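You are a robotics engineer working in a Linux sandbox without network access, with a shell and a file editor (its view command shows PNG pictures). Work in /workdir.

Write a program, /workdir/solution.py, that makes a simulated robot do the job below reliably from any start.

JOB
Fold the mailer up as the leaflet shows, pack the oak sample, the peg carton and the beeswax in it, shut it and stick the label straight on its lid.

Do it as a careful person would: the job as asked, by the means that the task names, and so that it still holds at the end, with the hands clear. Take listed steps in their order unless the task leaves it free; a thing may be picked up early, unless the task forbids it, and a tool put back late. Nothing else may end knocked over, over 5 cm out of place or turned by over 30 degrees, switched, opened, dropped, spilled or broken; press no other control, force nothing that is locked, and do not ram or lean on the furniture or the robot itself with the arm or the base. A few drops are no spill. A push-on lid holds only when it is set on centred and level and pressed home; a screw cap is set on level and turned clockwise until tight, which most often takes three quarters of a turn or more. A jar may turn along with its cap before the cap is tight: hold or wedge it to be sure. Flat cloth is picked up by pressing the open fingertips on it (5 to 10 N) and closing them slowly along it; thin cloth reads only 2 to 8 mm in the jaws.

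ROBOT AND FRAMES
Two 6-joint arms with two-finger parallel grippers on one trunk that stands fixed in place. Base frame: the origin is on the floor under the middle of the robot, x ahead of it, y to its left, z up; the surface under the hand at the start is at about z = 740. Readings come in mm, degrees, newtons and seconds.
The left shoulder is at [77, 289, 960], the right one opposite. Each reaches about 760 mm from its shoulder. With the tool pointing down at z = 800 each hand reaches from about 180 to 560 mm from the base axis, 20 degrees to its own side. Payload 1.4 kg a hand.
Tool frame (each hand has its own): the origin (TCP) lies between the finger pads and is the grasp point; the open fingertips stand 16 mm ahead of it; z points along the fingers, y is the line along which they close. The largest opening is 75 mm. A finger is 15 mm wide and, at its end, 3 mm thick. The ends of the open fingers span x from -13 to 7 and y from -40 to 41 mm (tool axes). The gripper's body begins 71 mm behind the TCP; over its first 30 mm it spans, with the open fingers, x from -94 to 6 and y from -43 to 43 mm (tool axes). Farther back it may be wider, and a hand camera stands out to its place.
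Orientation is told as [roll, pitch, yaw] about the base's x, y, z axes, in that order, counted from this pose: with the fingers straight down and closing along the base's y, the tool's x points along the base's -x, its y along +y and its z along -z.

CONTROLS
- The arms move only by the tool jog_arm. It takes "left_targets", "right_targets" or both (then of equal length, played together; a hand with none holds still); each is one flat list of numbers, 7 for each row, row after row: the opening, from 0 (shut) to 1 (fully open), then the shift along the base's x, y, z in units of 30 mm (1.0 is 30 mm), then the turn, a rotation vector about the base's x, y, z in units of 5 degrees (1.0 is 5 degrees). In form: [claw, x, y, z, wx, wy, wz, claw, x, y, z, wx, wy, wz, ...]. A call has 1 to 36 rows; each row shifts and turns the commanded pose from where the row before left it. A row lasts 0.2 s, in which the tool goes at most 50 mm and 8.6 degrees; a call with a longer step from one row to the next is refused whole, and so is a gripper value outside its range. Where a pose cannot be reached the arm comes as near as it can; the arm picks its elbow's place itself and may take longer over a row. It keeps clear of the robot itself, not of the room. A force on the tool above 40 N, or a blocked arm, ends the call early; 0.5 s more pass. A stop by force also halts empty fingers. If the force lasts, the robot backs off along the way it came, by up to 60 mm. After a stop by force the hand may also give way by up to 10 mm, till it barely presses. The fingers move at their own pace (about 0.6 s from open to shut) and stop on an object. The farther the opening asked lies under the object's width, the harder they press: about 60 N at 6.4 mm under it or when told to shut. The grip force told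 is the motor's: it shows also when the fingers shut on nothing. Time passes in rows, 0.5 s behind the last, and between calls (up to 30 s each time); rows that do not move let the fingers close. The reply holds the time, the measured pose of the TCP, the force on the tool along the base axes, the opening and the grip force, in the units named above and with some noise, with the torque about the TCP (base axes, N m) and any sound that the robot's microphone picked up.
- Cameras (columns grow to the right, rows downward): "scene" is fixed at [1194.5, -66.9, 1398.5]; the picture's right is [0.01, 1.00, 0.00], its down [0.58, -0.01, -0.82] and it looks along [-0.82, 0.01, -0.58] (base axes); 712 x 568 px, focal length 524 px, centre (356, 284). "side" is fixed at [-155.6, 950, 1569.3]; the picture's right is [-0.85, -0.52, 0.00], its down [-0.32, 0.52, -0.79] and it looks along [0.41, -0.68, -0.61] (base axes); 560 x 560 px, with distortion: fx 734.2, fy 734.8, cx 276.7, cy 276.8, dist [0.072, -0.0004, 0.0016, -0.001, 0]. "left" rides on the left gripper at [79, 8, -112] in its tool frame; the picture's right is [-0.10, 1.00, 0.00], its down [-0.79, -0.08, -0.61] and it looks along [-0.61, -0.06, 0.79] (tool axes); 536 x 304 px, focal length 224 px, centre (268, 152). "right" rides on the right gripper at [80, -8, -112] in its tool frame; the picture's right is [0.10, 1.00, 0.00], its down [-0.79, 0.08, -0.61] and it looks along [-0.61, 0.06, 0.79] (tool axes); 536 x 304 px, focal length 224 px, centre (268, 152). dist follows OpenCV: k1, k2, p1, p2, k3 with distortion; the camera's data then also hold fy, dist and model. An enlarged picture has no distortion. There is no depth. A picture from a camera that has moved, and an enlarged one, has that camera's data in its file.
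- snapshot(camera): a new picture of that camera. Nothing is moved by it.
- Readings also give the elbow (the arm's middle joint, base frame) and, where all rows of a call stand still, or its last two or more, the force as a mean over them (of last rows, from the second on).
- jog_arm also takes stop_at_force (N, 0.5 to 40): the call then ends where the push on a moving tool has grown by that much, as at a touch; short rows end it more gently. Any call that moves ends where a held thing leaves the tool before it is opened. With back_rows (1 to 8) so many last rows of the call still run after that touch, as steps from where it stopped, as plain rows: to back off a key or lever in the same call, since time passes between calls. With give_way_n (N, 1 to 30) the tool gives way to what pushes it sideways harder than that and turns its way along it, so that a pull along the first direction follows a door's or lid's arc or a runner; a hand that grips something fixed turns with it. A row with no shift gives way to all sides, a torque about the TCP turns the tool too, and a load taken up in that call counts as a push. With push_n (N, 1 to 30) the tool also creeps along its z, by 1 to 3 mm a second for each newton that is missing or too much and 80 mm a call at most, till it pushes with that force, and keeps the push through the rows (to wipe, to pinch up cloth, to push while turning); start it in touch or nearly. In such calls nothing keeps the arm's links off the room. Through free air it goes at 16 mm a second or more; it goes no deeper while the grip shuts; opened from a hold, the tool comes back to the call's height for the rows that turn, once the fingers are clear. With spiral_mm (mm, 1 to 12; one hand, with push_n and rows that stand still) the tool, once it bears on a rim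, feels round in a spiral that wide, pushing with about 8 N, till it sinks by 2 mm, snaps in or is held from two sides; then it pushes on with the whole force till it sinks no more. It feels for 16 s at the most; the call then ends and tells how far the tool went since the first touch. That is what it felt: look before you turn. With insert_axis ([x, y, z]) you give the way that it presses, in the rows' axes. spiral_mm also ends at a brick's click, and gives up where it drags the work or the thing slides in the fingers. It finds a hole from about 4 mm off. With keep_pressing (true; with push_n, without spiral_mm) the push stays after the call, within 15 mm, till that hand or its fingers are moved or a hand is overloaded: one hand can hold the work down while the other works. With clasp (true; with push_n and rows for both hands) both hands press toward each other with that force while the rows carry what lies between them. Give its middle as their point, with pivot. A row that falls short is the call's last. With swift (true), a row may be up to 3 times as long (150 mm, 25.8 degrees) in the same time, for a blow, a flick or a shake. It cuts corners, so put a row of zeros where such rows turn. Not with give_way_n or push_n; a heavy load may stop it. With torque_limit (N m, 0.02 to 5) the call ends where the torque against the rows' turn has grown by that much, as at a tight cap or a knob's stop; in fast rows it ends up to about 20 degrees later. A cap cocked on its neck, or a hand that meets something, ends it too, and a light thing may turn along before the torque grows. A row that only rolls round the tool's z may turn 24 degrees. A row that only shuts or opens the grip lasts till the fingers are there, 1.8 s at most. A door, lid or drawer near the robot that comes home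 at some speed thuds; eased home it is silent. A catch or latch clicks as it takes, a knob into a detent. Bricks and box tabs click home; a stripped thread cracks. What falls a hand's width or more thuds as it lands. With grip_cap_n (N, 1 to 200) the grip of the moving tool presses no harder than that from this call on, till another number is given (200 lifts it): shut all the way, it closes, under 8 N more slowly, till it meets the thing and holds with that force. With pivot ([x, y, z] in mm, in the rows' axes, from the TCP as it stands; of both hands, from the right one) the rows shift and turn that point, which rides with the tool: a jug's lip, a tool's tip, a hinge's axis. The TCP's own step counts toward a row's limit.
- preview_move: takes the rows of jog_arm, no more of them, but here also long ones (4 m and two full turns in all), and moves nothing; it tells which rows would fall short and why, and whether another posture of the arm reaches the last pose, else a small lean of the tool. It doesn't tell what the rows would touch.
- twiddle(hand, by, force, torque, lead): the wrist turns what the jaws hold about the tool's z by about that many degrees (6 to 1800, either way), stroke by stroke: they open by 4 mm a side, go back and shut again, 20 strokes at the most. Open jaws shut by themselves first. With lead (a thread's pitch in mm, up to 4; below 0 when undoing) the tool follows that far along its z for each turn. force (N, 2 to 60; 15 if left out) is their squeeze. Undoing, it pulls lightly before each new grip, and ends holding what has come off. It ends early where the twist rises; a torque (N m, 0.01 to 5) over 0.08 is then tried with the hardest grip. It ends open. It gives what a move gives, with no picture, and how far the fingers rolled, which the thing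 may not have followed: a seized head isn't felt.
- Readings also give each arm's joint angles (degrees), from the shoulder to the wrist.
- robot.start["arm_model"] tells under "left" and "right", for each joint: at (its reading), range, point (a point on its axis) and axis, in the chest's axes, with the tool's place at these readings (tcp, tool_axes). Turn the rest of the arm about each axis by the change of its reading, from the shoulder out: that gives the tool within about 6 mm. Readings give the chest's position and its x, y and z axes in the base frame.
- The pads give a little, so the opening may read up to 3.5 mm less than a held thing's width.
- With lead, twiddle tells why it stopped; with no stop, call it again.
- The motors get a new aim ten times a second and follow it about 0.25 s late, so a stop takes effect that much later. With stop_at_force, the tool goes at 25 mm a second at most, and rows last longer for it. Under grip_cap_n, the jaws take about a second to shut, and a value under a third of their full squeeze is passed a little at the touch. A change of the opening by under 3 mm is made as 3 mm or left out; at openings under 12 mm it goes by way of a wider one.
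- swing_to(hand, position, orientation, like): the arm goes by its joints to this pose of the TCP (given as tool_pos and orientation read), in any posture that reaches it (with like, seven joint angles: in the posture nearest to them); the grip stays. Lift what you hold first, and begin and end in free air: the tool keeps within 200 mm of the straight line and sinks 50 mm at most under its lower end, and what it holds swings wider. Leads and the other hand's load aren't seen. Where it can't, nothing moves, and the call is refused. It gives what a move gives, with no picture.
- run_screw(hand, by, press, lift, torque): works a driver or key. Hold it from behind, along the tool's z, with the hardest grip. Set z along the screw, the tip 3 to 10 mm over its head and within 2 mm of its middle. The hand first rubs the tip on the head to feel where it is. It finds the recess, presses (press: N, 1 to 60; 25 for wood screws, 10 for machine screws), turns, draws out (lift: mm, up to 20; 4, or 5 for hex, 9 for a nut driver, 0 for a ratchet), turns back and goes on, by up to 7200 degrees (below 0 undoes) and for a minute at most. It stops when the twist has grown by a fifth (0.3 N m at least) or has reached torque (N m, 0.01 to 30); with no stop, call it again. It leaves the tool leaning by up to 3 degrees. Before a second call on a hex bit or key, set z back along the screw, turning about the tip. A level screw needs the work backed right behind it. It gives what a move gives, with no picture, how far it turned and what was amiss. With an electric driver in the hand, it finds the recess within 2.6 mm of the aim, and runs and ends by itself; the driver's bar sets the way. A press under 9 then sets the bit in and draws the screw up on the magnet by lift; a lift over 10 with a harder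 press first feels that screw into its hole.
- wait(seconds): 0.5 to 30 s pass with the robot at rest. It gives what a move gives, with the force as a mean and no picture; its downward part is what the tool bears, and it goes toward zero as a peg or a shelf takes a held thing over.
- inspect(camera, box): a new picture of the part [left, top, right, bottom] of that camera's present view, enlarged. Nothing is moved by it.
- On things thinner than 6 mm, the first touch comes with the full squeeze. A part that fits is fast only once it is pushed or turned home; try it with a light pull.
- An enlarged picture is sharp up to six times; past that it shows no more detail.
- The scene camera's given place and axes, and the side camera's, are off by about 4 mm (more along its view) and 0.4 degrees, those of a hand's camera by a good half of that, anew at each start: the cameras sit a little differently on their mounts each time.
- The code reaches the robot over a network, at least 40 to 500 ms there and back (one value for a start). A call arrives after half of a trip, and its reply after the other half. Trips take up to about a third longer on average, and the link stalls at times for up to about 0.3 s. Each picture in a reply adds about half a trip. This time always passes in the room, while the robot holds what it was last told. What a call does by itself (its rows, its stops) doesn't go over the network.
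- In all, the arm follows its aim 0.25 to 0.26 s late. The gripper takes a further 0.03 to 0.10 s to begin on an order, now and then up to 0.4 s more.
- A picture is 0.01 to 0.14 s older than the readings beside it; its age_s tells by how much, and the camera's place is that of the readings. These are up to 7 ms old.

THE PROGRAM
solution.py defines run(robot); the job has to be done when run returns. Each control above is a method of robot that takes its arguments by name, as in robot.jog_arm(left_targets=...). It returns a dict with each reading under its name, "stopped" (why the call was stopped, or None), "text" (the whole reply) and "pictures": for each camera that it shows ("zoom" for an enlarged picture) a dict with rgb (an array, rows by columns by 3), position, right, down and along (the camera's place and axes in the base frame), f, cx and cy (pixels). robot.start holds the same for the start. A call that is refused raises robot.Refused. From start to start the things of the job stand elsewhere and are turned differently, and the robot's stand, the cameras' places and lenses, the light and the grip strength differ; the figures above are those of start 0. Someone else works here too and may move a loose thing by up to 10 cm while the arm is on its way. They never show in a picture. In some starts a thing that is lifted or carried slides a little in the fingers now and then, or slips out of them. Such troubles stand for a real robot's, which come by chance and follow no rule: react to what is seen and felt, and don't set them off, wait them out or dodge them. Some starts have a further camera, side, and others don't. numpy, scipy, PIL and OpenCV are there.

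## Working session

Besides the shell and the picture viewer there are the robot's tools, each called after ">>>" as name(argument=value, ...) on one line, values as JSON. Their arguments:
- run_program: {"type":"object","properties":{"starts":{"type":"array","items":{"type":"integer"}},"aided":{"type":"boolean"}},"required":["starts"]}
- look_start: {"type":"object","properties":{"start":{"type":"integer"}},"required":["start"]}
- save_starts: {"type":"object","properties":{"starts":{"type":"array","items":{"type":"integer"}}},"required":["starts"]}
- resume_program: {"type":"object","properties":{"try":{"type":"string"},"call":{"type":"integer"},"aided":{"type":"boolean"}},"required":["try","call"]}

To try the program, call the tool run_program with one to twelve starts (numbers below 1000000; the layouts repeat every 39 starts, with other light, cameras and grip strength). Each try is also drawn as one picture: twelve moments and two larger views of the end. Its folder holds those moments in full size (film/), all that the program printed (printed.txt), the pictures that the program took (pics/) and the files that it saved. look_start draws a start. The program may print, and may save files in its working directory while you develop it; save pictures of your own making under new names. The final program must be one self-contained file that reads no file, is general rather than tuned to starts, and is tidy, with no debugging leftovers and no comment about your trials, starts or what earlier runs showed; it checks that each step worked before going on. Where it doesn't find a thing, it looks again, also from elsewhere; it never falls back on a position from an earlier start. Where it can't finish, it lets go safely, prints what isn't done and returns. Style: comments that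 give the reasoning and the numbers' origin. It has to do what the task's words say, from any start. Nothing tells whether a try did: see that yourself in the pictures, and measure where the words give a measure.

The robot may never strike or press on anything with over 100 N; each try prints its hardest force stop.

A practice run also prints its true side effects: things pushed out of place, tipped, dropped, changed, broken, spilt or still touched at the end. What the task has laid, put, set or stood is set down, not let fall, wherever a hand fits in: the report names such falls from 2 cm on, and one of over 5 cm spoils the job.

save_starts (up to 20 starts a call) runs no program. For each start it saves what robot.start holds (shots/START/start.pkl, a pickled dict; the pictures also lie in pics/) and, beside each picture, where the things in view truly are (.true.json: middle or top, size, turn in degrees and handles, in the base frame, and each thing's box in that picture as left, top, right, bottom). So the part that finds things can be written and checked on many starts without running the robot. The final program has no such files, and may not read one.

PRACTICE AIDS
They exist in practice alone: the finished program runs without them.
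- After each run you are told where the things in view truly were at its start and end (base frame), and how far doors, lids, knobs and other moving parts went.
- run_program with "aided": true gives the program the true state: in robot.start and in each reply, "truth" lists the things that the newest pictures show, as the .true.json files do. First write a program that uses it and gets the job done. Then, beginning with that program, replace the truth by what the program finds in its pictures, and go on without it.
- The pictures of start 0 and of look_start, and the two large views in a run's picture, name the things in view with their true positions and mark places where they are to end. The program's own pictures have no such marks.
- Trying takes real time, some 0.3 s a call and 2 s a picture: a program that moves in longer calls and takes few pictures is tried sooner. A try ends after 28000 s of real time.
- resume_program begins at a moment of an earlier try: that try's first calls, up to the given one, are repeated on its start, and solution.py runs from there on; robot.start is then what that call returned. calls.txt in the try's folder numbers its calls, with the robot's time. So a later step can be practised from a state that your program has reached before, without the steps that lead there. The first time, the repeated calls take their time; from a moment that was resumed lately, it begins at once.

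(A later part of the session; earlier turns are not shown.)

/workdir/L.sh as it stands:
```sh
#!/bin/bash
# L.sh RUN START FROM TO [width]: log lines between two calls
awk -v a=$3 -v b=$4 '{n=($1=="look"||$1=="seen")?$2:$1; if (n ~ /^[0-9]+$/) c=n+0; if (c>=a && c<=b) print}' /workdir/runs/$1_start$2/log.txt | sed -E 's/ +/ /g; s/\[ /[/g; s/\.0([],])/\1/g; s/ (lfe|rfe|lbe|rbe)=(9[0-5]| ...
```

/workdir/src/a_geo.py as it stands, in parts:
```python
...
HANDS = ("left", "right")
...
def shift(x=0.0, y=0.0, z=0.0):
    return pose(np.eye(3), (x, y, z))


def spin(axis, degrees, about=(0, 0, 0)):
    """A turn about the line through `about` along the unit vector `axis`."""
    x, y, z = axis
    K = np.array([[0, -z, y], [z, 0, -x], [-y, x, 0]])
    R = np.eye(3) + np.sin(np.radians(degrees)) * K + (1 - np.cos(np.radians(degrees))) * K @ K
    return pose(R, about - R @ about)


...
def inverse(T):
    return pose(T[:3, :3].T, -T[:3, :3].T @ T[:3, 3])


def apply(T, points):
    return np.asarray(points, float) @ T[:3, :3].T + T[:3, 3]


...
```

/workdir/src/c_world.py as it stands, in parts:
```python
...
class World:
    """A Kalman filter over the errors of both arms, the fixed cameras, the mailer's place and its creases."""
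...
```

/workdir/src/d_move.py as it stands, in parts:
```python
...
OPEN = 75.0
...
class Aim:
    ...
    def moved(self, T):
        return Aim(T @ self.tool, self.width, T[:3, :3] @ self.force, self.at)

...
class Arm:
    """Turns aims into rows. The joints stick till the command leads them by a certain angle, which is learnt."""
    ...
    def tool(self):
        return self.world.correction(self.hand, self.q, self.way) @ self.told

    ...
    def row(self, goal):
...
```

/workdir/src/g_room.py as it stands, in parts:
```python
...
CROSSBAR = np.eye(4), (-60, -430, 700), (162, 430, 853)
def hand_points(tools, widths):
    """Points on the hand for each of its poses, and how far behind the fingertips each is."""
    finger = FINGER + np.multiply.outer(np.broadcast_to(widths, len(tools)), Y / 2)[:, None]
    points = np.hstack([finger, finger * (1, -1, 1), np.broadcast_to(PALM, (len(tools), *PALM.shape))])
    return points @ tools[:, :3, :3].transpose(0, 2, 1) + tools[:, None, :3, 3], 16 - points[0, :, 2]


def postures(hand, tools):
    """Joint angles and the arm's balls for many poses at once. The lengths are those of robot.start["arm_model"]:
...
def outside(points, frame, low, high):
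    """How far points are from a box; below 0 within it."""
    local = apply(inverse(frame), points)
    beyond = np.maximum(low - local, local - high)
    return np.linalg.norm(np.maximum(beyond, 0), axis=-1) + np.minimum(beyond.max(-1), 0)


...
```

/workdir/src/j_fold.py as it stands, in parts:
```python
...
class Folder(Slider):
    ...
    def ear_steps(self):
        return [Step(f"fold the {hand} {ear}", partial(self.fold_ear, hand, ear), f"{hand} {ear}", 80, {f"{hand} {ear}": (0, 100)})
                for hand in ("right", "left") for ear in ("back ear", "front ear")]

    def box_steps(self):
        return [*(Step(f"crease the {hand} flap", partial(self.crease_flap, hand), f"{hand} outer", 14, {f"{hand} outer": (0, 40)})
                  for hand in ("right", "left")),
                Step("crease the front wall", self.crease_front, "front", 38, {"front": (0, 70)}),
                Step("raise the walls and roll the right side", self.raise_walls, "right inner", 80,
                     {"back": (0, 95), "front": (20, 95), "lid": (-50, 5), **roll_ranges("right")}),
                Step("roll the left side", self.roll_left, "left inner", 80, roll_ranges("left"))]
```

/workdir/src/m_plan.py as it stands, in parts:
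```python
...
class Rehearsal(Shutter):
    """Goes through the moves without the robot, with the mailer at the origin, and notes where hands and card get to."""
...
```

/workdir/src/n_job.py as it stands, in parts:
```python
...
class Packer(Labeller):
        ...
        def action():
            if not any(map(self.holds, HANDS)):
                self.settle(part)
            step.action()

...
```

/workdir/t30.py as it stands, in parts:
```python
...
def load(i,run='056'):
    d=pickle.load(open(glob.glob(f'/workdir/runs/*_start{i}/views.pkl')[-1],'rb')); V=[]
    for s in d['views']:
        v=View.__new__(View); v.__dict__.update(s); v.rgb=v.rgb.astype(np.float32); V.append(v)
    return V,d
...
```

```bash
cd /workdir && cat dv.py ed.py tools.py; ls ckpt | wc -l; ls ckpt | grep -E "^(0|12)_" ; ls t4*.py; head -50 t44.py
```

```text
import sys,pickle,glob,json,time
from PIL import Image
for f in sorted(glob.glob('/workdir/src/[a-x]_*.py')): exec(compile(open(f).read(),f,'exec'))
np.set_printoptions(precision=2,suppress=True,linewidth=200)
from tools import truth,start
def draw(w,v,reach=2,k=1.5):
    e,J,m,f=w.misses(v,reach)
    im=cv2.resize(v.rgb.clip(0,255).astype(np.uint8),None,fx=k,fy=k,interpolation=cv2.INTER_CUBIC)
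    for p,ok,b,mm in zip(e.pixels,f,e.bare,m):
        cv2.circle(im,tuple(np.round(((p+.5)*k-.5)*8).astype(int)),10,((0,255,0) if b else (0,255,255)) if ok and abs(mm)<1.2 else (255,0,0),-1,cv2.LINE_AA,3)
    return im
def sheet(ims,cols,name='/workdir/tmp/m.png'):
    h=max(i.shape[0] for i in ims); w=max(i.shape[1] for i in ims)
    S=np.zeros((h*(-(-len(ims)//cols)),w*cols,3),np.uint8)
    for k,i in enumerate(ims): S[k//cols*h:k//cols*h+i.shape[0],k%cols*w:k%cols*w+i.shape[1]]=i
    Image.fromarray(S).save(name)
def fits(d):
    with open(d+'/fits.pkl','rb') as f:
        while f.peek(1): yield pickle.load(f)
def sub(f,a,b,n=1):
    f='/workdir/src/'+f; s=open(f).read(); assert s.count(a)>=1,(f,a); assert n==0 or s.count(a)==1,('many',f,a); open(f,'w').write(s.replace(a,b))
def cut(f,a,b,new=''):
    """replaces from the start of a up to (not including) b"""
    f='/workdir/src/'+f; s=open(f).read(); i=s.index(a); j=s.index(b,i+1) if b else len(s); open(f,'w').write(s[:i]+new+s[j:])
import numpy as np, json, cv2, glob, pickle
from PIL import Image
def load(path):
    c=json.load(open(path.replace('.png','.json')))
    for k in('position','right','down','along'): c[k]=np.array(c[k],float)
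    c['rgb']=np.array(Image.open(path).convert('RGB')); return c
def proj(c,P):
    d=np.asarray(P,float)-c['position']; z=d@c['along']
    return np.stack([c['cx']+c['f']*(d@c['right'])/z, c['cy']+c['f']*(d@c['down'])/z],-1)
def truth(i):
    d={}
    for f in glob.glob(f'/workdir/shots/{i}/pics/*.true.json'):
        for t in json.load(open(f))['things']: d[t['name']]=t
    return d
def start(i): return pickle.load(open(f'/workdir/shots/{i}/start.pkl','rb'))
137
0_fold-the-left-back-ear_369.0.pkl
0_fold-the-right-back-ear_159.5.pkl
0_fold-the-right-front-ear_202.5.pkl
0_look-round_33.6.pkl
0_make-room_56.6.pkl
12_fold-the-left-back-ear_311.7.pkl
12_fold-the-left-front-ear_351.4.pkl
12_fold-the-right-back-ear_188.2.pkl
12_fold-the-right-front-ear_237.1.pkl
12_look-round_31.4.pkl
12_make-room_61.0.pkl
t40.py
t41.py
t42.py
t43.py
t44.py
from t40 import *
p=make(37); fold(p,(400,4,-91))
def gap(hold,cl):
    left, right = p.placed("left", [hold] * len(cl)), p.placed("right", cl)
    return arms_apart(*[(np.array([one.tool for one in aims]), np.array([one.width for one in aims])) for aims in (left, right)]).min()
W=lambda lean:[touch((20.5+u,v,72),-Z,-90,(lean,0)) for u in(-32,32) for v in (-44,44)]
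Ls={'W12':W(12),'W20':W(20)}
for sl,sd,t in ((0,-1,0),(30,-1,0),(-45,1,0),(-30,1,0),(60,1,180)):
    Ls[sl,sd,t]=[label_jaws(sl,sd,45,14,14).moved(LABEL_SPOT@spin(Z,t)@shift(y=-b)) for b in (0,45)]
print(list(Ls))
for a in (((89, 27, 73), -59, (22, 8)), ((88, 0, 73), -90, (15, -5)), ((88, 0, 73), -90, (22, 0)),((88, 0, 73), -90, (25, 8)),((88, -20, 73), -90, (25, -8)),((88, 0, 73), -125, (25, 0)), ((88, 0, 73), 0, (20, 0))):
    h=aim(*a); print(a,np.array([gap(h,v) for v in Ls.values()]).round(),p.hand_margins('left',np.array([p.placed('left',[h])[0].tool]),p.room.feeder(),0))
for k,v in Ls.items(): print(k,p.hand_margins('right',np.array([a.tool for a in p.placed('right',v)]),p.room.feeder(),0))
```

```bash
cd /workdir && cat t40.py; cat > t45.py <<'E'
from dv import *
import sys
def world_of(n,name):
    c=pickle.load(open(sorted(glob.glob(f'ckpt/{n}_{name}_*.pkl'))[-1],'rb')); st=pickle.load(open(f'ckpt/start{n}.pkl','rb'))
    w=World(st); w.__dict__.update(c['world']); return w,st,c
if __name__=='__main__':
  class R: pass
  for n,name in ((0,'fold-the-left-back-ear'),(12,'fold-the-left-front-ear')):
    w,st,c=world_of(n,name); r=R(); r.robot=R(); r.robot.start=st
    reh=Rehearsal(r); 
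    lie={0:(353.3,-144.7,-90),12:(341.6,-104.9,-93.4)}[n]; B=shift(*lie[:2])@spin(Z,lie[2])
    for step in reh.ear_steps()+reh.box_steps():
        reh.moments=[]; step.action(); out=[]
        for h in HANDS:
            best=(1e9,)
            for m in reh.moments:
                if h not in m: continue
                a=m[h].moved(B); tr=outside(hand_points(a.tool[None],OPEN)[0],*CROSSBAR).min()
                if tr>45: continue
                arm=Arm(w,h,st); q=postures(h,a.tool[None])[0][0]; arm.aim_q=q; arm.aim=a; arm.row(a); arm.row(a)
                P=hand_points(arm.command[None],OPEN)[0][0]; o=outside(P,*CROSSBAR)
                best=min(best,(round(o.min(),1),round(tr,1),a.width,tuple(apply(inverse(arm.command),P[o.argmin()]).round())))
            out.append((h,best))
        print(n,step.what,out)
E
OMP_NUM_THREADS=1 python3 t45.py | sed 's/np.float64//g'
```

```text
from t34 import *
from multiprocessing import Pool
RM=rooms()
def make(i):
    p=Packer(R(i)); m=truth(i)['mailer']; w=p.world; w.reset(w.at['mailer'],[*m['centre'][:2],m['yaw']],(1,1,.5)); p.room=room=RM[i]
    room.blank=Plan(owner_at(apply(inverse(w.floor()), solid(TABLE_GRID, TABLE))) > 0)(TABLE_GRID) < 14
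    return p
def fold(p,lie):
    w=p.world; w.reset(w.at['mailer'],lie,(1,1,1))
    for c in CREASES: w.expect(c,0 if 'wing' in c or c=='tuck' else -33 if c=='lid' else 90,1)
def job(i):
    t0=time.time(); p=make(i); p.scripts=rehearse(p); A,c=p.best_lie(['ears','box']); B,cb=p.best_lie(['lid']); lies=dict(ears=A,box=A,lid=B)
    out=f'{i:2d} A {A.round()} {c:.1f} B {B.round()} {cb:.1f}'
    if c>.6:
        (lies['ears'],c1),(lies['box'],c2)=p.best_lie(['ears']),p.best_lie(['box']); out+=f' split {lies["ears"].round()} {c1:.1f} {lies["box"].round()} {c2:.1f}'
    busy=p.busy_area(lies); im=np.dstack([p.room.wood*150,(busy.distance<0)*120+(p.room.off_table.distance<0)*50,(p.room.off_rest.distance<0)*255]).astype(np.uint8)
    for g in sorted(p.room.goods,key=lambda g:p.overlap(g,busy)):
        im[g.beyond(TABLE_GRID,g.place,g.yaw)<0]=(0,0,0)
        if p.overlap(g,busy)<25:
            c,grip,T=p.plan_carry(g,*p.depots(g,busy)); out+=f' | {g.name[:3]}>{c:.2f}'; g.place,g.yaw=flat(T[:3,3]),bearing(flat(T[:3,0]))
    for g in p.room.goods: im[g.beyond(TABLE_GRID,g.place,g.yaw)<0]=(255,255,255)
    fold(p,B); out+=' || pack'
    for k,g in enumerate(list(p.room.goods)):
        c,grip,T=p.plan_carry(g,[p.world.floor()@shift(0,0,3+16*k)@spin(Z,180)]); out+=f' {c:.2f}'; p.room.goods.remove(g)
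    im=im[::-1,::-1].copy(); cv2.putText(im,str(i),(2,195),0,.6,(255,255,255),1)
    return out+' %.0fs'%(time.time()-t0),im[40:,:300]
if __name__=='__main__':
    with Pool(2) as P: res=P.map(job,[int(a) for a in sys.argv[1:]] or range(39))
    print('\n'.join(r[0] for r in res)); sheet([r[1] for r in res],6)
0 fold the right back ear [('left', (1000000000.0,)), ('right', (1000000000.0,))]
0 fold the right front ear [('left', (1000000000.0,)), ('right', ((9.7), (7.3), 32, ((96.0), (-11.0), (-98.0))))]
0 fold the left back ear [('left', (1000000000.0,)), ('right', (1000000000.0,))]
0 fold the left front ear [('left', ((-4.3), (7.3), 32, ((96.0), (22.0), (-98.0)))), ('right', (1000000000.0,))]
0 crease the right flap [('left', ((1.7), (20.3), 0, ((85.0), (22.0), (-98.0)))), ('right', (1000000000.0,))]
0 crease the left flap [('left', (1000000000.0,)), ('right', ((11.8), (20.3), 0, ((96.0), (-22.0), (-98.0))))]
0 crease the front wall [('left', ((29.9), (27.2), 0, ((96.0), (22.0), (-98.0)))), ('right', ((27.5), (32.9), 0, ((96.0), (22.0), (-98.0))))]
0 raise the walls and roll the right side [('left', (1000000000.0,)), ('right', ((6.5), (42.3), 0, ((96.0), (22.0), (-130.0))))]
0 roll the left side [('left', (1000000000.0,)), ('right', (1000000000.0,))]
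12 fold the right back ear [('left', (1000000000.0,)), ('right', (1000000000.0,))]
12 fold the right front ear [('left', (1000000000.0,)), ('right', ((-3.6), (-6.3), 32, ((96.0), (-22.0), (-98.0))))]
12 fold the left back ear [('left', (1000000000.0,)), ('right', (1000000000.0,))]
12 fold the left front ear [('left', ((-1.7), (1.5), 32, ((96.0), (11.0), (-98.0)))), ('right', (1000000000.0,))]
12 crease the right flap [('left', ((1.5), (20.3), 0, ((75.0), (22.0), (-98.0)))), ('right', (1000000000.0,))]
12 crease the left flap [('left', (1000000000.0,)), ('right', ((12.6), (20.3), 0, ((75.0), (-22.0), (-98.0))))]
12 crease the front wall [('left', ((27.5), (27.2), 0, ((96.0), (22.0), (-98.0)))), ('right', ((17.4), (19.5), 0, ((96.0), (-22.0), (-98.0))))]
12 raise the walls and roll the right side [('left', (1000000000.0,)), ('right', ((-5.7), (24.3), 0, ((96.0), (-22.0), (-130.0))))]
12 roll the left side [('left', (1000000000.0,)), ('right', (1000000000.0,))]
```

```bash
cd /workdir && ./L.sh 059 32 292 395 250
```

```text
294 t=428 pinched: r [88 108 45] err[0 2 0] w2.0 g54 F[0 3 2] M=374,44,742,-92,0 row=19 low=20
295 t=431 back 32: r [89 -12 0] err[0 1 0] w2.0 g54 F[-4 6 1] M=374,44,741,-92,0 row=19 bw=32 low=20
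 look 297 261/418 [369.5 46.4 -92.4] fr=48 ba=33 ro=21 lo=21 | M=374,44,741,-92,0 row=19 bw=32 low=20
300 t=439 pinched: l [-89 72 62] err[-1 -3 -2] w2.0 g54 F[-2 -2 2] M=374,44,741,-92,0 row=19 low=20 bw=32
306 t=450 back 63: l [-91 15 -3] err[-3 -3 -3] w2.0 g54 F[2 5 4] M=374,44,742,-92,0 low=20 bw=62 row=19
 look 308 188/303 [369.3 47. -92.3] fr=48 ba=62 ro=21 lo=21 | M=374,44,741,-92,0 low=20 bw=62 row=19
310 t=456 bent: r [68 180 67] err[0 1 4] w0.0 g40 F[-1 -1 4] l [-89 16 -2] err[-1 -2 -2] w2.0 g54 F[1 4 3] M=375,43,741,-91,0 low=20 li=-63 bw=62
 look 314 209/365 [370.5 45.3 -91.4] fr=48 ba=62 li=-32 ro=21 lo=21 | M=375,43,741,-91,0 low=20 bw=62 row=19
317 t=468 pinched: r [89 43 62] err[1 0 -1] w2.0 g54 F[-4 4 0] M=375,43,741,-91,0 low=20 row=19 bw=62
323 t=480 back 94: r [89 27 -2] err[0 -2 -2] w2.0 g54 F[-3 5 8] M=376,43,744,-92,1 row=19 bw=92 low=20
 look 325 127/295 [369.3 40.8 -92.7] fr=48 ba=95 li=-32 ro=21 lo=21 | M=376,43,744,-92,1 row=19 bw=92 low=20
328 t=485 landed: l [-88 37 67] err[0 2 0] w64.3 g0 F[-1 -3 19] M=374,41,741,-93,0 row=19 low=20 bw=92
332 t=492 alone: l [-88 37 67] err[0 2 0] w64.3 g0 F[0 -3 19] M=374,41,741,-93,0 low=20 bw=92 li=-31
 look 334 239/358 [369.3 43.7 -92.8] fr=48 ba=92 li=-30 ro=21 lo=21 | M=374,41,741,-93,0 low=20 bw=92 li=-31
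336 t=501 pinched: r [88 -58 65] err[0 1 0] w2.7 g8 F[0 2 2] M=374,41,741,-93,0 low=20 row=19 fw=48
337 t=502 front: r [92 -5 44] err[4 7 0] w2.9 g5 F[4 -5 2] M=376,40,741,-91,0 row=19 low=20 fw=90
338 t=504 up: r [90 -7 39] err[2 5 0] w2.9 g5 F[-2 4 15] M=376,40,741,-91,0 row=19 low=20 fw=91
339 t=506 both: l [-88 5 67] err[1 2 0] w64.3 g0 F[0 3 20] M=376,40,741,-91,0 row=19 low=20 fw=92
343 t=512 alone: l [-88 6 67] err[1 3 0] w64.3 g0 F[1 2 21] M=376,40,741,-91,0 low=20 bw=92 fw=92
 look 345 225/329 [372.1 44.6 -91.4] fr=93 ba=91 li=-29 ro=21 lo=21 | M=376,40,741,-91,0 low=20 bw=92 fw=92
347 t=520 upright: r [92 -10 134] err[-3 2 4] w75.0 g0 F[3 -3 0] M=376,40,742,-91,1 riw=7 rwt=7 low=20 row=84
348 t=522 level: r [38 -16 76] err[4 3 1] w70.9 g0 F[5 -4 8] M=376,40,741,-91,0 rwt=66 riw=27 row=90 low=20
349 t=524 45: r [57 -18 38] err[7 1 -2] w49.3 g0 F[4 -4 4] M=376,40,741,-91,0 row=90 riw=75 rwt=70 lbe=87 low=20
350 t=525 72: r [66 -17 34] err[-3 2 4] w28.2 g0 F[4 -4 2] M=376,40,741,-91,0 riw=86 row=90 rwt=70 lbe=87 low=20 fw=91
351 t=527 pinched 0: r [91 -18 30] err[2 1 -1] w8.8 g26 F[3 -2 3] M=376,40,741,-91,0 riw=111 row=90 rwt=69 lbe=87 low=20
353 t=530 drawn down: r [91 -20 27] err[2 -1 1] w9.5 g29 F[6 -1 18] M=376,40,741,-91,0 riw=111 row=90 rwt=69 lbe=86 low=20
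355 t=534 opened: r [88 -18 30] err[-1 1 1] w31.8 g1 F[-5 2 -1] M=376,40,741,-91,0 row=89 riw=97 rwt=66 lbe=86 low=20
 look 357 174/257 [372.8 44.1 -91.3] fr=92 ba=91 li=-29 ro=49 rt=51 ri=53 lo=21 | M=376,40,742,-91,0 lbe=86 riw=65 low=20 rwt=39 row=51
361 t=542 again 45: r [85 -23 70] err[35 -4 30] w48.5 g0 F[13 -4 27] M=376,40,741,-91,0 riw=74 rwt=44 lbe=86 rfe=96 row=56 low=20 rbe=96
362 t=543 72: r [86 -22 70] err[17 -3 40] w27.4 g0 F[11 -5 23] M=376,40,741,-91,0 riw=74 rwt=44 lbe=86 rfe=97 row=57 low=20 rbe=99
363 t=545 pinched 0: r [89 -23 70] err[1 -4 39] w0.0 g34 F[4 -2 22] M=376,40,741,-91,0 riw=74 rwt=44 rfe=97 lbe=86 row=57 low=20 rbe=99
365 t=548 drawn down: r [91 -27 63] err[3 -8 37] w0.0 g34 F[5 -3 35] M=376,40,741,-91,0 riw=74 rfe=97 rwt=44 lbe=86 row=57 low=20 rbe=99
367 t=552 opened: r [102 -24 71] err[12 -5 42] w31.5 g0 F[4 -1 20] M=376,40,741,-91,0 riw=74 rwt=43 lbe=86 rfe=98 row=58 low=20 rbe=99
 look 369 178/260 [373.1 44. -91.4] fr=92 ba=91 li=-29 ro=50 rt=52 ri=53 lo=21 | M=376,40,741,-91,0 lbe=86 riw=65 low=20 rwt=39 row=51
373 t=560 again 45: r [92 -25 68] err[42 -6 27] w48.3 g0 F[14 -5 28] M=376,40,741,-91,0 rwt=44 riw=74 lbe=86 row=54 rfe=96 low=20 rbe=96
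374 t=561 72: r [92 -24 69] err[23 -5 39] w26.9 g0 F[10 -4 26] M=376,40,741,-91,0 riw=74 rwt=44 lbe=86 rfe=97 row=54 low=20 rbe=97
375 t=563 pinched 0: r [96 -24 69] err[8 -5 38] w0.0 g42 F[4 -1 26] M=376,40,741,-91,0 riw=74 rwt=45 rfe=96 lbe=86 row=54 low=20 rbe=96
377 t=566 drawn down: r [99 -28 62] err[10 -9 36] w0.0 g42 F[5 -2 36] M=376,40,741,-91,0 riw=73 rwt=45 lbe=86 row=54 low=20
379 t=570 opened: r [110 -24 70] err[20 -5 41] w31.5 g0 F[6 -4 20] M=376,41,741,-91,0 riw=73 rwt=46 lbe=86 row=54 low=20
 look 381 177/259 [372.7 44.1 -91.4] fr=92 ba=91 li=-29 ro=50 rt=52 ri=53 lo=21 | M=376,41,742,-91,0 lbe=86 riw=65 low=20 rwt=39 row=51
384 t=576 again 45: r [92 -26 67] err[42 -7 26] w48.6 g0 F[15 -3 29] M=376,41,741,-91,0 riw=74 rwt=45 lbe=86 rfe=98 row=52 low=20 rbe=97
385 t=578 72: r [92 -25 69] err[23 -6 39] w27.4 g0 F[11 -4 26] M=376,41,741,-91,0 riw=74 rwt=45 lbe=86 rfe=99 row=52 low=20 rbe=98
386 t=580 pinched 0: r [95 -25 69] err[7 -6 38] w0.0 g42 F[5 -1 24] M=376,41,741,-91,0 riw=74 rfe=98 rwt=45 lbe=85 row=52 low=20 rbe=96
388 t=583 drawn down: r [98 -29 62] err[10 -10 36] w0.0 g41 F[5 -2 37] M=376,41,741,-91,0 riw=74 rfe=97 lbe=85 rwt=45 row=52 low=20
390 t=586 opened: r [110 -26 71] err[20 -7 42] w31.3 g0 F[4 -2 20] M=376,41,741,-91,0 riw=74 rwt=45 lbe=85 rfe=97 row=52 low=20
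 look 392 177/259 [373. 44.3 -91.4] fr=92 ba=91 li=-29 ro=50 rt=52 ri=53 lo=21 | M=376,41,742,-91,0 lbe=85 riw=65 low=20 rwt=39 row=51
TROUBLE raise the walls and roll the right side the right tabs did not click home
```

```bash
cd /workdir && ./L.sh 059 25 320 440 250 | sed -n '1,60p'
```

```text
 look 325 536/697 [390.5 -19.8 -87.4] fr=49 ro=21 lo=20 | M=392,-21,742,-87,0 low=19 row=19
== crease the front wall done at call 326 t=547
331 t=558 pinched: r [87 106 44] err[-2 0 0] w2.0 g56 F[2 -6 0] M=391,-19,741,-87,0 row=19 low=19
332 t=561 back 32: r [88 -12 -1] err[0 0 -1] w2.0 g56 F[-1 5 1] M=391,-19,741,-87,0 row=19 bw=32 low=19
 look 334 262/457 [390.1 -17.5 -87.5] fr=49 ba=33 ro=21 lo=20 | M=391,-19,741,-87,0 row=19 bw=32 low=19
337 t=571 pinched: l [-89 75 62] err[0 0 -1] w2.0 g56 F[-4 -5 0] M=391,-19,741,-88,0 row=19 low=19 bw=32
343 t=583 back 63: l [-90 18 -3] err[-2 1 -3] w2.0 g56 F[3 5 3] M=391,-19,742,-88,0 low=19 bw=63 row=19
 look 345 199/307 [390.4 -17.6 -87.5] fr=49 ba=63 ro=21 lo=20 | M=391,-19,741,-88,0 low=19 bw=63 row=19
347 t=590 bent: r [67 179 65] err[-1 2 0] w0.0 g43 F[-1 -1 4] l [-89 19 -2] err[-1 2 -2] w2.0 g56 F[2 5 3] M=391,-20,741,-87,0 low=19 li=-64 bw=63
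 look 351 220/364 [390.5 -18.6 -86.9] fr=49 ba=63 li=-33 ro=21 lo=20 | M=391,-20,741,-87,0 low=19 bw=63 row=19
354 t=604 pinched: r [89 44 62] err[1 1 -1] w2.0 g56 F[-1 3 1] M=391,-20,742,-87,0 low=19 row=19 bw=63
360 t=617 back 94: r [90 29 0] err[2 0 0] w2.0 g56 F[-1 5 8] M=391,-20,743,-87,1 row=19 bw=92 low=19
 look 362 186/307 [388.8 -19. -87.2] fr=49 ba=92 li=-33 ro=21 lo=20 | M=391,-20,743,-87,1 row=19 bw=92 low=19
364 t=622 landed: l [-94 31 63] err[-5 -4 -4] w64.3 g0 F[0 1 16] M=389,-20,741,-87,0 row=19 low=19
368 t=630 alone: l [-94 31 63] err[-5 -4 -4] w64.3 g0 F[1 1 17] M=389,-20,742,-87,0 low=19 bw=92 row=19
 look 370 231/364 [387.8 -18.3 -87.1] fr=49 ba=92 li=-32 ro=20 lo=20 | M=389,-20,742,-87,0 low=19 bw=92 row=19
374 t=641 pinched: r [90 -57 67] err[1 1 2] w2.0 g43 F[2 -1 3] M=389,-20,741,-87,0 low=19 row=19 fw=50
375 t=643 front: r [91 -7 45] err[2 5 0] w3.1 g6 F[2 -6 5] M=389,-20,741,-87,0 row=19 low=19 fw=92
376 t=644 up: r [91 -9 35] err[2 3 -4] w3.1 g7 F[0 3 10] M=389,-20,741,-87,0 row=19 low=19 fw=92
377 t=646 both: l [-94 0 63] err[-5 -3 -3] w64.3 g0 F[2 5 19] M=389,-20,741,-87,0 row=19 low=19 fw=92
381 t=654 alone: l [-94 0 63] err[-5 -3 -3] w64.6 g0 F[1 4 20] M=389,-20,742,-87,0 low=19 fw=92 bw=91
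 look 383 188/315 [387.5 -15.7 -86.7] fr=93 ba=91 li=-31 ro=20 lo=20 | M=389,-20,742,-87,0 low=19 fw=92 bw=91
388 t=666 upright: r [94 -13 131] err[-1 -1 1] w74.8 g0 F[1 -4 1] M=389,-20,742,-87,0 riw=6 rwt=7 low=19 row=85
389 t=669 level: r [38 -18 76] err[3 1 1] w70.7 g0 F[2 -1 6] M=389,-20,741,-87,0 rwt=68 riw=24 row=90 low=19 fw=92
390 t=671 45: r [58 -22 38] err[8 -3 -3] w50.0 g1 F[0 -2 2] M=389,-20,741,-87,0 row=88 riw=57 rwt=85 low=19 fw=91
391 t=672 72: r [68 -21 32] err[-1 -2 2] w27.5 g1 F[3 -3 -1] M=389,-20,742,-87,0 riw=69 row=89 rwt=88 low=19 fw=91
392 t=674 pinched 0: r [87 -22 30] err[-1 -3 -1] w20.7 g14 F[4 -4 3] M=389,-20,741,-87,0 riw=76 row=89 rwt=89 low=19 fw=91
393 t=677 pinched 13: r [90 -22 30] err[2 -3 -1] w14.3 g27 F[-7 5 0] M=389,-20,741,-87,0 riw=104 row=90 rwt=70 low=19 fw=91
394 t=679 pinched 13: r [90 -22 30] err[2 -3 -1] w14.3 g57 F[-9 5 2] M=389,-20,741,-87,0 riw=104 row=90 rwt=71 low=19 fw=91
395 t=682 pinched 0: r [92 -22 30] err[4 -3 -1] w8.5 g53 F[4 -4 3] M=389,-20,741,-87,0 riw=107 row=90 rwt=73 low=19 fw=91
 397 ['heard: click, click', ('heard', 'click, click')]
397 t=686 drawn down: r [93 -24 15] err[5 -5 -11] w11.6 g7 F[3 0 11] M=389,-20,741,-87,0 row=90 riw=100 rwt=80 low=19 fw=91
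399 t=690 opened: r [91 -24 24] err[1 -5 -5] w31.6 g0 F[-1 0 0] M=389,-20,747,-87,3 row=90 riw=100 rwt=80 low=19 fw=91
 look 401 131/268 [389.8 -18. -85.5] fr=93 ba=91 li=-31 ro=90 rt=90 ri=90 lo=20 | M=389,-20,747,-87,3 rwt=80 low=19 riw=100 row=90
405 t=698 home: r [88 -2 73] err[1 -2 1] w0.0 g43 F[1 -3 15] M=389,-20,741,-87,0 rwt=83 riw=97 row=90 lfe=87 low=19
 look 411 193/392 [388.9 -18.5 -86.7] fr=93 ba=91 li=-31 ro=90 rt=90 ri=90 lo=20 | M=389,-20,741,-87,0 rwt=83 low=19 row=90 riw=96
== raise the walls and roll the right side done at call 412 t=709
415 t=714 holds: r [86 0 72] err[-2 -3 -1] w64.9 g0 F[8 -1 24] M=389,-20,741,-87,0 rwt=83 riw=96 row=90 fw=90 bw=89
419 t=724 upright: l [-93 -11 133] err[2 1 4] w74.8 g0 F[-4 -6 -1] M=389,-20,741,-87,0 rwt=83 liw=7 riw=96 row=90 lwt=8 low=84
420 t=726 level: l [-37 -17 75] err[-2 2 -1] w70.7 g1 F[-2 2 5] M=389,-20,741,-87,0 rwt=83 lwt=81 liw=12 low=89 riw=96 row=90
421 t=728 45: l [-56 -17 37] err[-6 2 -4] w49.3 g1 F[-1 -3 2] M=389,-20,741,-87,0 rwt=83 low=89 liw=48 lwt=96 riw=96 row=90
422 t=730 72: l [-66 -16 33] err[3 3 3] w25.5 g1 F[-5 -5 1] M=389,-20,741,-87,0 rwt=83 liw=60 low=89 lwt=98 riw=96 row=90
423 t=732 pinched 0: l [-84 -16 31] err[4 3 0] w22.1 g15 F[-2 -2 3] M=389,-20,741,-87,0 rwt=83 liw=64 low=89 lwt=98 riw=96 row=90
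424 t=734 pinched 13: l [-87 -16 32] err[1 3 1] w15.6 g22 F[7 6 2] M=389,-20,741,-87,0 rwt=83 low=89 liw=98 lwt=74 riw=96 row=90
425 t=736 pinched 13: l [-88 -16 32] err[0 3 1] w15.3 g56 F[5 4 3] M=389,-20,741,-87,0 rwt=83 low=89 liw=98 lwt=74 riw=96 row=90
 426 ['heard: click, click', ('heard', 'click, click')]
426 t=739 pinched 0: l [-90 -17 32] err[-1 2 1] w8.5 g56 F[-4 -4 3] M=389,-19,741,-87,0 rwt=83 liw=100 low=90 lwt=80 riw=96 row=90
428 t=743 drawn down: l [-91 -18 16] err[-3 1 -10] w11.6 g7 F[-1 1 11] M=389,-19,741,-87,0 rwt=83 low=90 liw=100 lwt=80 riw=96 row=90
430 t=747 opened: l [-90 -19 19] err[-1 0 -10] w32.3 g0 F[4 3 -4] M=389,-19,741,-87,0 rwt=83 low=90 liw=98 lwt=81 riw=96 row=90
 look 432 122/317 [388.9 -16.4 -86.8] fr=93 ba=91 li=-30 ro=90 rt=90 ri=90 lo=90 lt=90 li=90 | M=389,-19,741,-87,0 rwt=83 riw=96 row=90 lwt=81 liw=98 low=90
434 t=753 home: l [-89 -2 72] err[-2 -2 0] w0.0 g39 F[0 1 15] M=389,-19,741,-87,0 rwt=83 lwt=83 riw=96 liw=97 row=90 low=90
 look 440 131/421 [388.5 -15.4 -86.9] fr=93 ba=91 li=-30 ro=90 rt=90 ri=90 lo=90 lt=90 li=90 | M=389,-19,741,-87,0 rwt=83 lwt=83 low=90 row=90 liw=96 riw=96
== roll the left side done at call 441 t=764
== bring the box done at call 442 t=765
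```

```bash
cd /workdir && ./L.sh 059 25 598 690 250; echo; ./L.sh 059 7 580 640 250; grep -E "^6[0-4][0-9] " runs/059_start25/calls.txt | awk '{printf "%s:%s ", $1, substr($4,1,4)}'
```

```text
 look 599 244/546 [388.5 -20.1 -88.9] fr=93 ba=91 li=93 tu=90 ro=90 rt=90 ri=90 rw=96 lo=90 lt=90 li=90 lw=99 | M=390,-19,741,-88,0 rwt=83 rlw=94 row=90 riw=96 li=91 tf=88 fw=89 bw=91
== shut the lid done at call 602 t=1076
 look 605 272/599 [388.4 -17.3 -88. ] fr=93 ba=91 li=91 tu=90 ro=90 rt=90 ri=90 rw=96 lo=90 lt=90 li=90 lw=99 | M=390,-19,741,-88,0 lwt=83 rwt=83 low=90 liw=96 row=90 llw=95 riw=96
 seen 609 label 0.81 262-352j 97 err -1.4 3.0 0.2 z=815 tilt=0
label plan (np.float64(0.774149734419251), np.float64(-52.5), 1, np.int64(60), np.int64(45), 0)
616 t=1105 label pinched: r [349 -159 89] err[2 6 2] w0.3 g56 F[1 3 4] M=390,-19,741,-88,0 lwt=83 low=90 liw=96 llw=95 rwt=83 riw=96
617 t=1108 label peeled: r [345 -125 175] err[2 3 0] w0.3 g56 F[2 0 -1] M=390,-19,741,-88,0 lwt=83 low=90 liw=96 llw=95 rwt=83 riw=96
 seen 619 label 0.47 284-367j 98 err -111.5 -328.0 5.9 z=887 tilt=53
 seen 621 label 0.63 272-359j 158 err -11.4 -10.0 -82.2 z=856 tilt=55
label plan (np.float64(1.3898201206389353), np.float64(-22.5), 1, np.int64(66), np.int64(45), 0)
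629 t=1134 label pinched: r [362 -136 86] err[-2 -3 0] w0.0 g43 F[-1 -2 2] M=390,-19,741,-88,0 lwt=83 low=90 liw=96 llw=95 rwt=83 riw=96
630 t=1138 label peeled: r [314 -113 178] err[-10 2 3] w0.0 g43 F[1 1 -3] M=390,-19,741,-88,0 lwt=83 rwt=83 low=90 liw=96 llw=95 riw=96
 seen 632 label 0.58 280-354j 32 err 82.3 61.3 9.0 z=740 tilt=180
 seen 634 label 0.53 213-299j 0 err 14.6 116.2 -22.8 z=740 tilt=180
label plan (np.float64(1.077076559130201), np.float64(-30.0), 1, np.int64(66), np.int64(45), 0)
642 t=1166 label pinched: r [301 -182 81] err[-1 -5 -5] w0.0 g41 F[-2 -3 2] M=390,-19,741,-88,0 rwt=83 lwt=83 riw=96 rlw=94 low=90 liw=96 llw=95
643 t=1170 label peeled: r [252 -173 174] err[-6 3 -1] w0.0 g40 F[1 -1 -2] M=390,-19,741,-88,0 rwt=83 riw=96 lwt=83 rlw=94 low=90 liw=96
 seen 645 label 0.17 253-294j 35 err 54.6 120.9 12.1 z=740 tilt=180
 look 648 218/506 [389. -20.2 -88.3] fr=93 ba=91 li=91 tu=90 ro=90 rt=90 ri=90 rw=96 lo=90 lt=90 li=90 lw=99 | M=390,-19,741,-88,0 li=91 rwt=83 lwt=83 rlw=94 low=90 riw=96 liw=96 tf=88 fw=89
652 t=1183 label over: r [30 -8 148] err[0 2 3] w0.0 g41 F[0 0 -4] M=390,-19,741,-88,0 li=91 rwt=83 rlw=94 lwt=83 riw=96 tf=88 fw=89 low=90
654 t=1187 label laid: r [31 -31 77] err[1 -1 -2] w0.0 g41 F[1 1 2] M=390,-19,741,-88,0 li=91 rwt=83 tf=88 fw=89 rlw=94 riw=96 bw=91 lwt=83
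658 t=1195 holds: l [-87 28 71] err[2 1 -2] w0.0 g43 F[-4 1 18] M=390,-19,741,-88,0 lwt=86 llw=95 liw=93 low=90 li=91 rwt=83 tf=88 fw=89
660 t=1199 label left: r [30 -67 79] err[1 -1 0] w13.9 g0 F[0 2 -2] M=390,-19,741,-88,0 lwt=87 llw=95 liw=93 low=90 fw=89 tf=88 li=91
671 t=1222 holds: l [-88 1 71] err[0 1 -2] w0.0 g38 F[-3 0 17] M=390,-19,741,-88,0 lwt=94 llw=95 li=91 low=90 liw=87 bw=91 rwt=83 rlw=94
673 t=1232 wiped: r [47 -47 83] err[-5 -4 1] w0.0 g43 F[0 0 -4] M=389,-20,741,-89,0 lwt=94 llw=95 low=90 liw=86 rwt=83 rlw=94 li=91
 look 678 269/633 [387.7 -18.1 -89. ] fr=92 ba=91 li=91 tu=90 ro=90 rt=90 ri=90 rw=96 lo=90 lt=90 li=90 lw=99 | M=389,-20,741,-89,0 rwt=83 lwt=93 low=90 row=90 riw=96 liw=86 rlw=94 llw=95
 seen 680 label 0.15 415-78j 8 err 216.8 336.7 -14.7 z=740 tilt=180
FAILED stick the label the label is not on the lid
END 680 1240.3 cpu 35 wall 1817 MB 219

580 t=882 down: l [-32 -34 68] err[-7 -7 -1] w74.8 g0 F[-1 -2 13] M=393,29,741,-89,0 rwt=94 rlw=92 row=90 riw=86 fw=88 tf=88 li=91
581 t=883 home: l [-33 -35 67] err[-8 -8 -2] w75.1 g0 F[-1 0 19] M=393,29,741,-89,0 rwt=94 rlw=92 row=90 riw=86 fw=89 tf=88 li=91
582 t=885 off: l [-27 -26 99] err[-2 1 -2] w75.1 g0 F[1 0 -2] M=393,29,741,-89,0 rwt=94 rlw=92 row=90 riw=86 fw=89 tf=88 li=91 lwt=92
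 look 585 323/742 [388.5 32.4 -89.1] fr=93 ba=91 li=91 tu=87 rfe=97 ro=90 rt=90 ri=90 rw=88 lo=90 lt=90 li=90 lw=90 | M=393,29,741,-89,0 rwt=94 rlw=92 row=90 riw=86 li=91 tf=88 fw=89 bw=91
== shut the lid done at call 588 t=894
 look 591 270/620 [387.5 32.5 -89.3] fr=93 ba=91 li=91 tu=87 rfe=97 ro=90 rt=90 ri=90 rw=88 lo=90 lt=90 li=90 lw=90 | M=393,29,741,-89,0 rwt=93 lwt=92 row=90 low=90 riw=86 liw=87 rlw=92 llw=94
 seen 594 label 0.82 387-331j 96 err -5.9 4.8 -0.9 z=815 tilt=0
label plan (np.float64(0.008), np.float64(0.0), -1, np.int64(55), np.int64(45), 0)
599 t=919 label pinched: r [365 -26 91] err[-1 7 6] w0.3 g57 F[-2 4 1] M=393,29,741,-89,0 lwt=92 low=90 liw=87 llw=94 rwt=93 row=90
600 t=921 label peeled: r [362 -1 175] err[-1 0 0] w0.3 g57 F[0 1 -2] M=393,29,741,-89,0 lwt=92 low=90 liw=87 llw=94 rwt=93 row=90
 seen 602 label 0.14 395-326j 7 err -2.0 -335.4 -83.6 z=894 tilt=53
 look 605 205/567 [388.7 32.1 -89.2] fr=93 ba=91 li=91 tu=87 rfe=97 ro=90 rt=90 ri=90 rw=88 lo=90 lt=90 li=90 lw=90 | M=393,29,741,-89,0 li=91 lwt=92 rwt=93 low=90 liw=87 llw=94 tf=88 fw=89
609 t=932 label over: r [20 -8 147] err[-1 1 2] w0.3 g57 F[-1 0 1] M=393,29,741,-89,0 li=91 rwt=93 lwt=92 tf=88 fw=89 rlw=92 low=90 riw=86
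611 t=936 label laid: r [20 -27 82] err[0 3 3] w0.3 g57 F[0 2 2] M=392,29,741,-89,0 li=91 tf=88 fw=89 rwt=93 rlw=92 riw=86 row=90 bw=91
616 t=944 holds: l [-89 22 71] err[0 2 -2] w0.0 g44 F[-3 -4 18] M=391,29,741,-89,0 lwt=92 li=91 llw=94 low=90 liw=87 tf=88 fw=89 rwt=93
618 t=948 label left: r [21 -65 78] err[1 1 -1] w14.2 g0 F[-3 2 -2] M=391,29,741,-89,0 lwt=92 llw=94 fw=89 low=90 liw=87 tf=89 li=91
627 t=966 holds: l [-88 0 72] err[0 0 -1] w0.0 g42 F[-4 1 18] M=391,29,741,-89,0 lwt=92 llw=94 low=90 li=91 liw=87 bw=91 rwt=93 rlw=92
629 t=976 wiped: r [54 -46 79] err[1 -3 -2] w0.0 g42 F[1 -1 -3] M=390,28,741,-90,0 lwt=92 llw=94 low=90 liw=87 rwt=93 rlw=92 riw=86
 look 634 226/620 [385.6 31.1 -89.5] fr=93 ba=91 li=91 tu=87 rfe=97 ro=90 rt=90 ri=90 rw=88 lo=90 lt=90 li=90 lw=90 | M=390,28,741,-90,0 rwt=93 lwt=92 row=90 low=90 riw=86 rlw=92 liw=88
 seen 636 label 0.76 382+10j 92 err -2.9 3.2 1.6 z=810 tilt=2
== stick the label done at call 637 t=985
END 637 984.8 cpu 29 wall 1581 MB 219
600:jog_ 601:jog_ 602:wait 603:jog_ 604:snap 605:snap 606:jog_ 607:jog_ 608:jog_ 609:snap 610:jog_ 611:jog_ 612:jog_ 613:jog_ 614:jog_ 615:jog_ 616:jog_ 617:jog_ 618:jog_ 619:snap 620:jog_ 621:snap 622:jog_ 623:jog_ 624:jog_ 625:jog_ 626:jog_ 627:jog_ 628:jog_ 629:jog_ 630:jog_ 631:jog_ 632:snap 633:jog_ 634:snap 635:jog_ 636:jog_ 637:jog_ 638:jog_ 639:jog_ 640:jog_ 641:jog_ 642:jog_ 643:jog_ 644:jog_ 645:snap 646:jog_ 647:snap 648:snap 649:jog_ 
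```

```bash
cd /workdir && sed -n 1,58p bak/src_ctx6/n_job.py; grep -h "label pinched" runs/05[3-9]*/log.txt | sed -E 's/.* (w[0-9.]+ g[0-9]+).*/\1/' | tr '\n' ';'; grep -h -o " w0\.[0-9] g[0-9]*" runs/05[89]*/log.txt | sort | uniq -c; cat t34.py | head -30
```

```text
# ---------------------------------------------------------------- the job

def area(points):
    """The part of the table's grid that points cover."""
    covered = np.zeros(TABLE_GRID.shape, np.uint8)
    cells = (flat(points) - TABLE_GRID[0, 0]) / CELL + 0.5 + 0.5j
    covered[tuple(np.clip(part, 0, n - 1).astype(int) for part, n in zip((cells.real, cells.imag), covered.shape))] = 1
    return cv2.morphologyEx(covered, cv2.MORPH_CLOSE, np.ones((8, 8))) > 0


class Packer(Labeller):
    def cost(self, parts, lie):
        return sum(shortfall(self.scripts[part].margins(self.world, self.room, *lie)).sum() for part in parts)

    def best_lie(self, *parts):
        """Where the mailer has to lie for these parts of the job, and how short of room the arms still are there."""
        def cost(lie):
            return self.cost(parts, lie) + 1e-6 * np.sum(((lie - (390, 5, -90)) * (3, 1, 4)) ** 2)

        tried = sorted((np.array([x, y, yaw]) for x in (340, 370, 400) for y in range(-150, 151, 50) for yaw in (-125, -110, -95, -80)), key=cost)
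        found = min((minimize(cost, lie, method="Nelder-Mead", options=dict(
            initial_simplex=lie + np.r_[np.zeros((1, 3)), np.diag([15, 25, 6])], xatol=1, fatol=0.02, maxfev=60))
            for lie in tried[:3]), key=lambda result: result.fun)
        return found.x, found.fun

    def choose_lies(self):
        both, cost = self.best_lie("ears", "box")
        self.lies = {"ears": both, "box": both, "lid": self.best_lie("lid")[0]}
        if cost > 0.6:
            (ears, first), (box, second) = self.best_lie("ears"), self.best_lie("box")
            if first + second < cost - 0.3:
                self.lies.update(ears=ears, box=box)
        self.say('lies', self.lies, cost)

    def busy_area(self):
        """Where the blank will be pushed along, and where card and hands will come down to the goods' height."""
        now, parts = self.world.x[self.world.at["mailer"]], []
        for part, lie in self.lies.items():
            script, turn = self.scripts[part], (lie[2] - now[2] + 180) % 360 - 180
            points = apply(shift(*lie[:2]) @ spin(Z, lie[2]), np.vstack([script.hands, script.card]))
            parts.append(points[points[:, 2] < TABLE + 32])
            for share in np.linspace(0.3, 1, 8) if part == "ears" else ():
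                parts.append(apply(shift(*(now + (lie - now) * share)[:2]) @ spin(Z, now[2] + turn * share), EDGE_POINT))
        # Beside the box, the hand needs room to take a good.
        return Plan(area(np.vstack(parts + [solid(grid(flat(self.lies["lid"]) + 45, 155, 175, 10), 0).reshape(-1, 3)])))

    def clear_table(self):
        busy = self.busy_area()

        def room_of(good):
            return busy.distance[good.beyond(TABLE_GRID, good.place, good.yaw) < 0].min()

        for good in sorted(self.room.goods, key=room_of):
            if room_of(good) < 22:
                self.carry(good, *self.depots(good, busy), 25)

w0.3 g56;w0.0 g43;w0.0 g41;w0.3 g57;      1  w0.0 g13
      1  w0.0 g19
      2  w0.0 g22
      1  w0.0 g28
      1  w0.0 g29
      2  w0.0 g34
      1  w0.0 g37
      1  w0.0 g38
      3  w0.0 g39
      9  w0.0 g40
      8  w0.0 g41
      9  w0.0 g42
     10  w0.0 g43
      5  w0.0 g44
      2  w0.3 g56
      4  w0.3 g57
from t33 import *
def rooms():
    out=[]
    for d in pickle.load(open('tmp/rooms.pkl','rb')):
        r=Room.__new__(Room); r.goods,r.label=the_goods(),the_label()
        for t,p in zip(r.goods+[r.label],d['goods']+[d['label']]): t.place,t.yaw=p
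        r.off_table=Plan.__new__(Plan); r.off_table.distance=d['off_table']; r.wood=d['wood']
        r.off_rest=Plan((d['off_rest']<0)&(TABLE_GRID.real>540)&(TABLE_GRID.imag>-70)&(TABLE_GRID.imag<600)); out.append(r)
    return out
def stages(d):
    return [('ears', lambda: [d.fold_ear(h,e) for h in ('right','left') for e in ('back ear','front ear')]),
            ('flaps', lambda: (d.crease_flap('right'),d.crease_flap('left'))),
            ('front', lambda: d.crease_front()),
            ('back', lambda: (d.stroke('right', 'back', 32, -6), d.stroke('left', 'back', 63, -6),d.bend_lid_back('right'),d.stroke('right', 'back', 94, -6), d.close_walls('right'))),
            ('roll', lambda: (d.roll_side('right'),d.let_go('left'), d.hold_side('right'), d.roll_side('left'),d.let_go('right'))),
            ('wings', lambda: (d.steady('left'), d.raise_lid('right', 18),d.fold_wing('right'),d.let_go('left'), d.park('right'), d.steady('right'), d.fold_wing('left'))),
            ('shut', lambda: (d.crease_tuck('left'),d.shut('left'), d.let_go('right')))]
NAMES='hand card bar edge gap Lj Lobs Lbar Rj Robs Rbar'.split()
def scripts():
    r=Rig(R(37)); d=Rehearsal(r); S={}
    for n,f in stages(d):
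        d.moments,d.card=[],[]; f(); S[n]=Script(d)
    return r,S
if __name__=='__main__':
    t0=time.time(); r,S=scripts(); print(time.time()-t0); room=rooms()[37]; print(NAMES)
    for n,s in S.items():
        t0=time.time(); m=s.margins(r.world,room,392,10,-90); print(n.ljust(6),m.round(1),len(s.hands),len(s.card),[len(p[0]) for p in s.poses.values()],'%.3f'%(time.time()-t0))
```

```bash
cd /workdir && grep -l "preview_move" runs/*/solution.py | tail -3; f=$(grep -l "preview_move" runs/*/solution.py | tail -1); grep -n "preview_move" -B22 -A14 $f | tail -60; tail -5 $(dirname $f)/log.txt | cut -c1-400
```

```text
runs/017_start25/solution.py
runs/017_start64/solution.py
runs/057_start37/solution.py
2479-    try:
2480-        for name, step in todo[names.index(d.done) + 1 if d.done else 0:]:
2481-            step(); d.checkpoint(name)
2482-    except Exception as e: d.say('FAILED', name, traceback.format_exc() if not isinstance(e, Hindered) else e)
2483-    d.say('END', d.n, d.clock, 'cpu', round(time.process_time()), 'wall', round(time.time() - t0), 'MB', resource.getrusage(0).ru_maxrss // 1000)
2484-    d.save()
2485-def stages(d):
2486-    def go():
2487-        tests = [('cam back', 'right', aim((330, -150, 743), 180, (0, 0), 32)), ('cam back z790', 'right', aim((330, -150, 790), 180, (0, 0), 32)),
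2488-                 ('cam back z720', 'right', aim((330, -150, 725), 180, (0, 0), 32)),
2489-                 ('lean out', 'right', aim((330, -150, 743), 180, (0, -27), 32)), ('lean back', 'right', aim((330, -100, 785), 180, (-24, 0), 0)),
2490-                 ('side open', 'left', aim((300, 300, 744), 90, (0, 10), 75)), ('side shut', 'left', aim((300, 300, 744), 90, (0, 10), 0)),
2491-                 ('cam back L', 'left', aim((330, 150, 743), 180, (0, 0), 32)),
2492-                 ('label', 'right', under_edge(0, -1, 66, 0, 7).moved(shift(360, -305, 815) @ spin(Z, -92))),
2493-                 ('label2', 'right', under_edge(-45, 1, 60, 0, 7).moved(shift(340, -312, 815) @ spin(Z, -65))),
2494-                 ('lay', 'right', laying(-45, 1, 45, 0, 14, 14).moved(shift(440, 0, 740) @ spin(Z, -90)))]
2495-        for name, h, a in tests:
2496-            now = d.arms[h].told; up = Aim(now, 75); rows = []
2497-            way = d.route(h, a, 120)
2498-            for w in way:
2499-                s = between(now, w.tool); now = w.tool; rows.append([a.width / 75, *(s[:3] / 30), *(s[3:] / 5)])
2500-            n = len(rows); rows += [[a.width / 75, -6 / 30, 0, 0, 0, 0, 0]] * (36 - n)
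2501:            r = robot_.preview_move(**{h + '_targets': [float(x) for row in rows for x in row]})
2502-            T = np.array([shift(-6 * k) @ a.tool for k in range(36 - n + 1)]); P = hand_points(T, a.width)[0]
2503-            gh = outside(P, *CROSSBAR).min(1); q, balls = postures(h, T); ga = (outside(balls, *CROSSBAR) - ARM_RADII).min(1)
2504-            d.say(name, 'lead', n, r['text'][:330].replace('\n', ' '))
2505-            d.say('    ', ' '.join(f'{n + k}:{gh[k]:.0f}/{ga[k]:.0f}' for k in range(len(T)) if -25 < min(gh[k], ga[k]) < 30))
2506-    robot_ = d.robot
2507-    return [('prev', go)]
     22:28/69 23:22/67 24:16/64 25:10/61 26:4/56 27:-2/50 28:-8/45 29:-14/40 30:-18/35 31:-23/31
lay lead 7 right hand would fall short: row 33, 34, 35, 36 (row 33: joint 3, 4, 6 at its end (1 is at the shoulder); short by 8.0 mm and 1.0 degrees; no clear posture reaches the last pose from here; it does with the tool turned by [-15.0, 21.0, 15.0] degrees about the base axes)
     23:61/26 24:57/20 25:53/14 26:49/9 27:45/3 28:40/-2 29:35/-8 30:29/-13 31:23/-18 32:17/-24
== prev done at call 1 t=3
END 1 2.9 cpu 0 wall 4 MB 118
```

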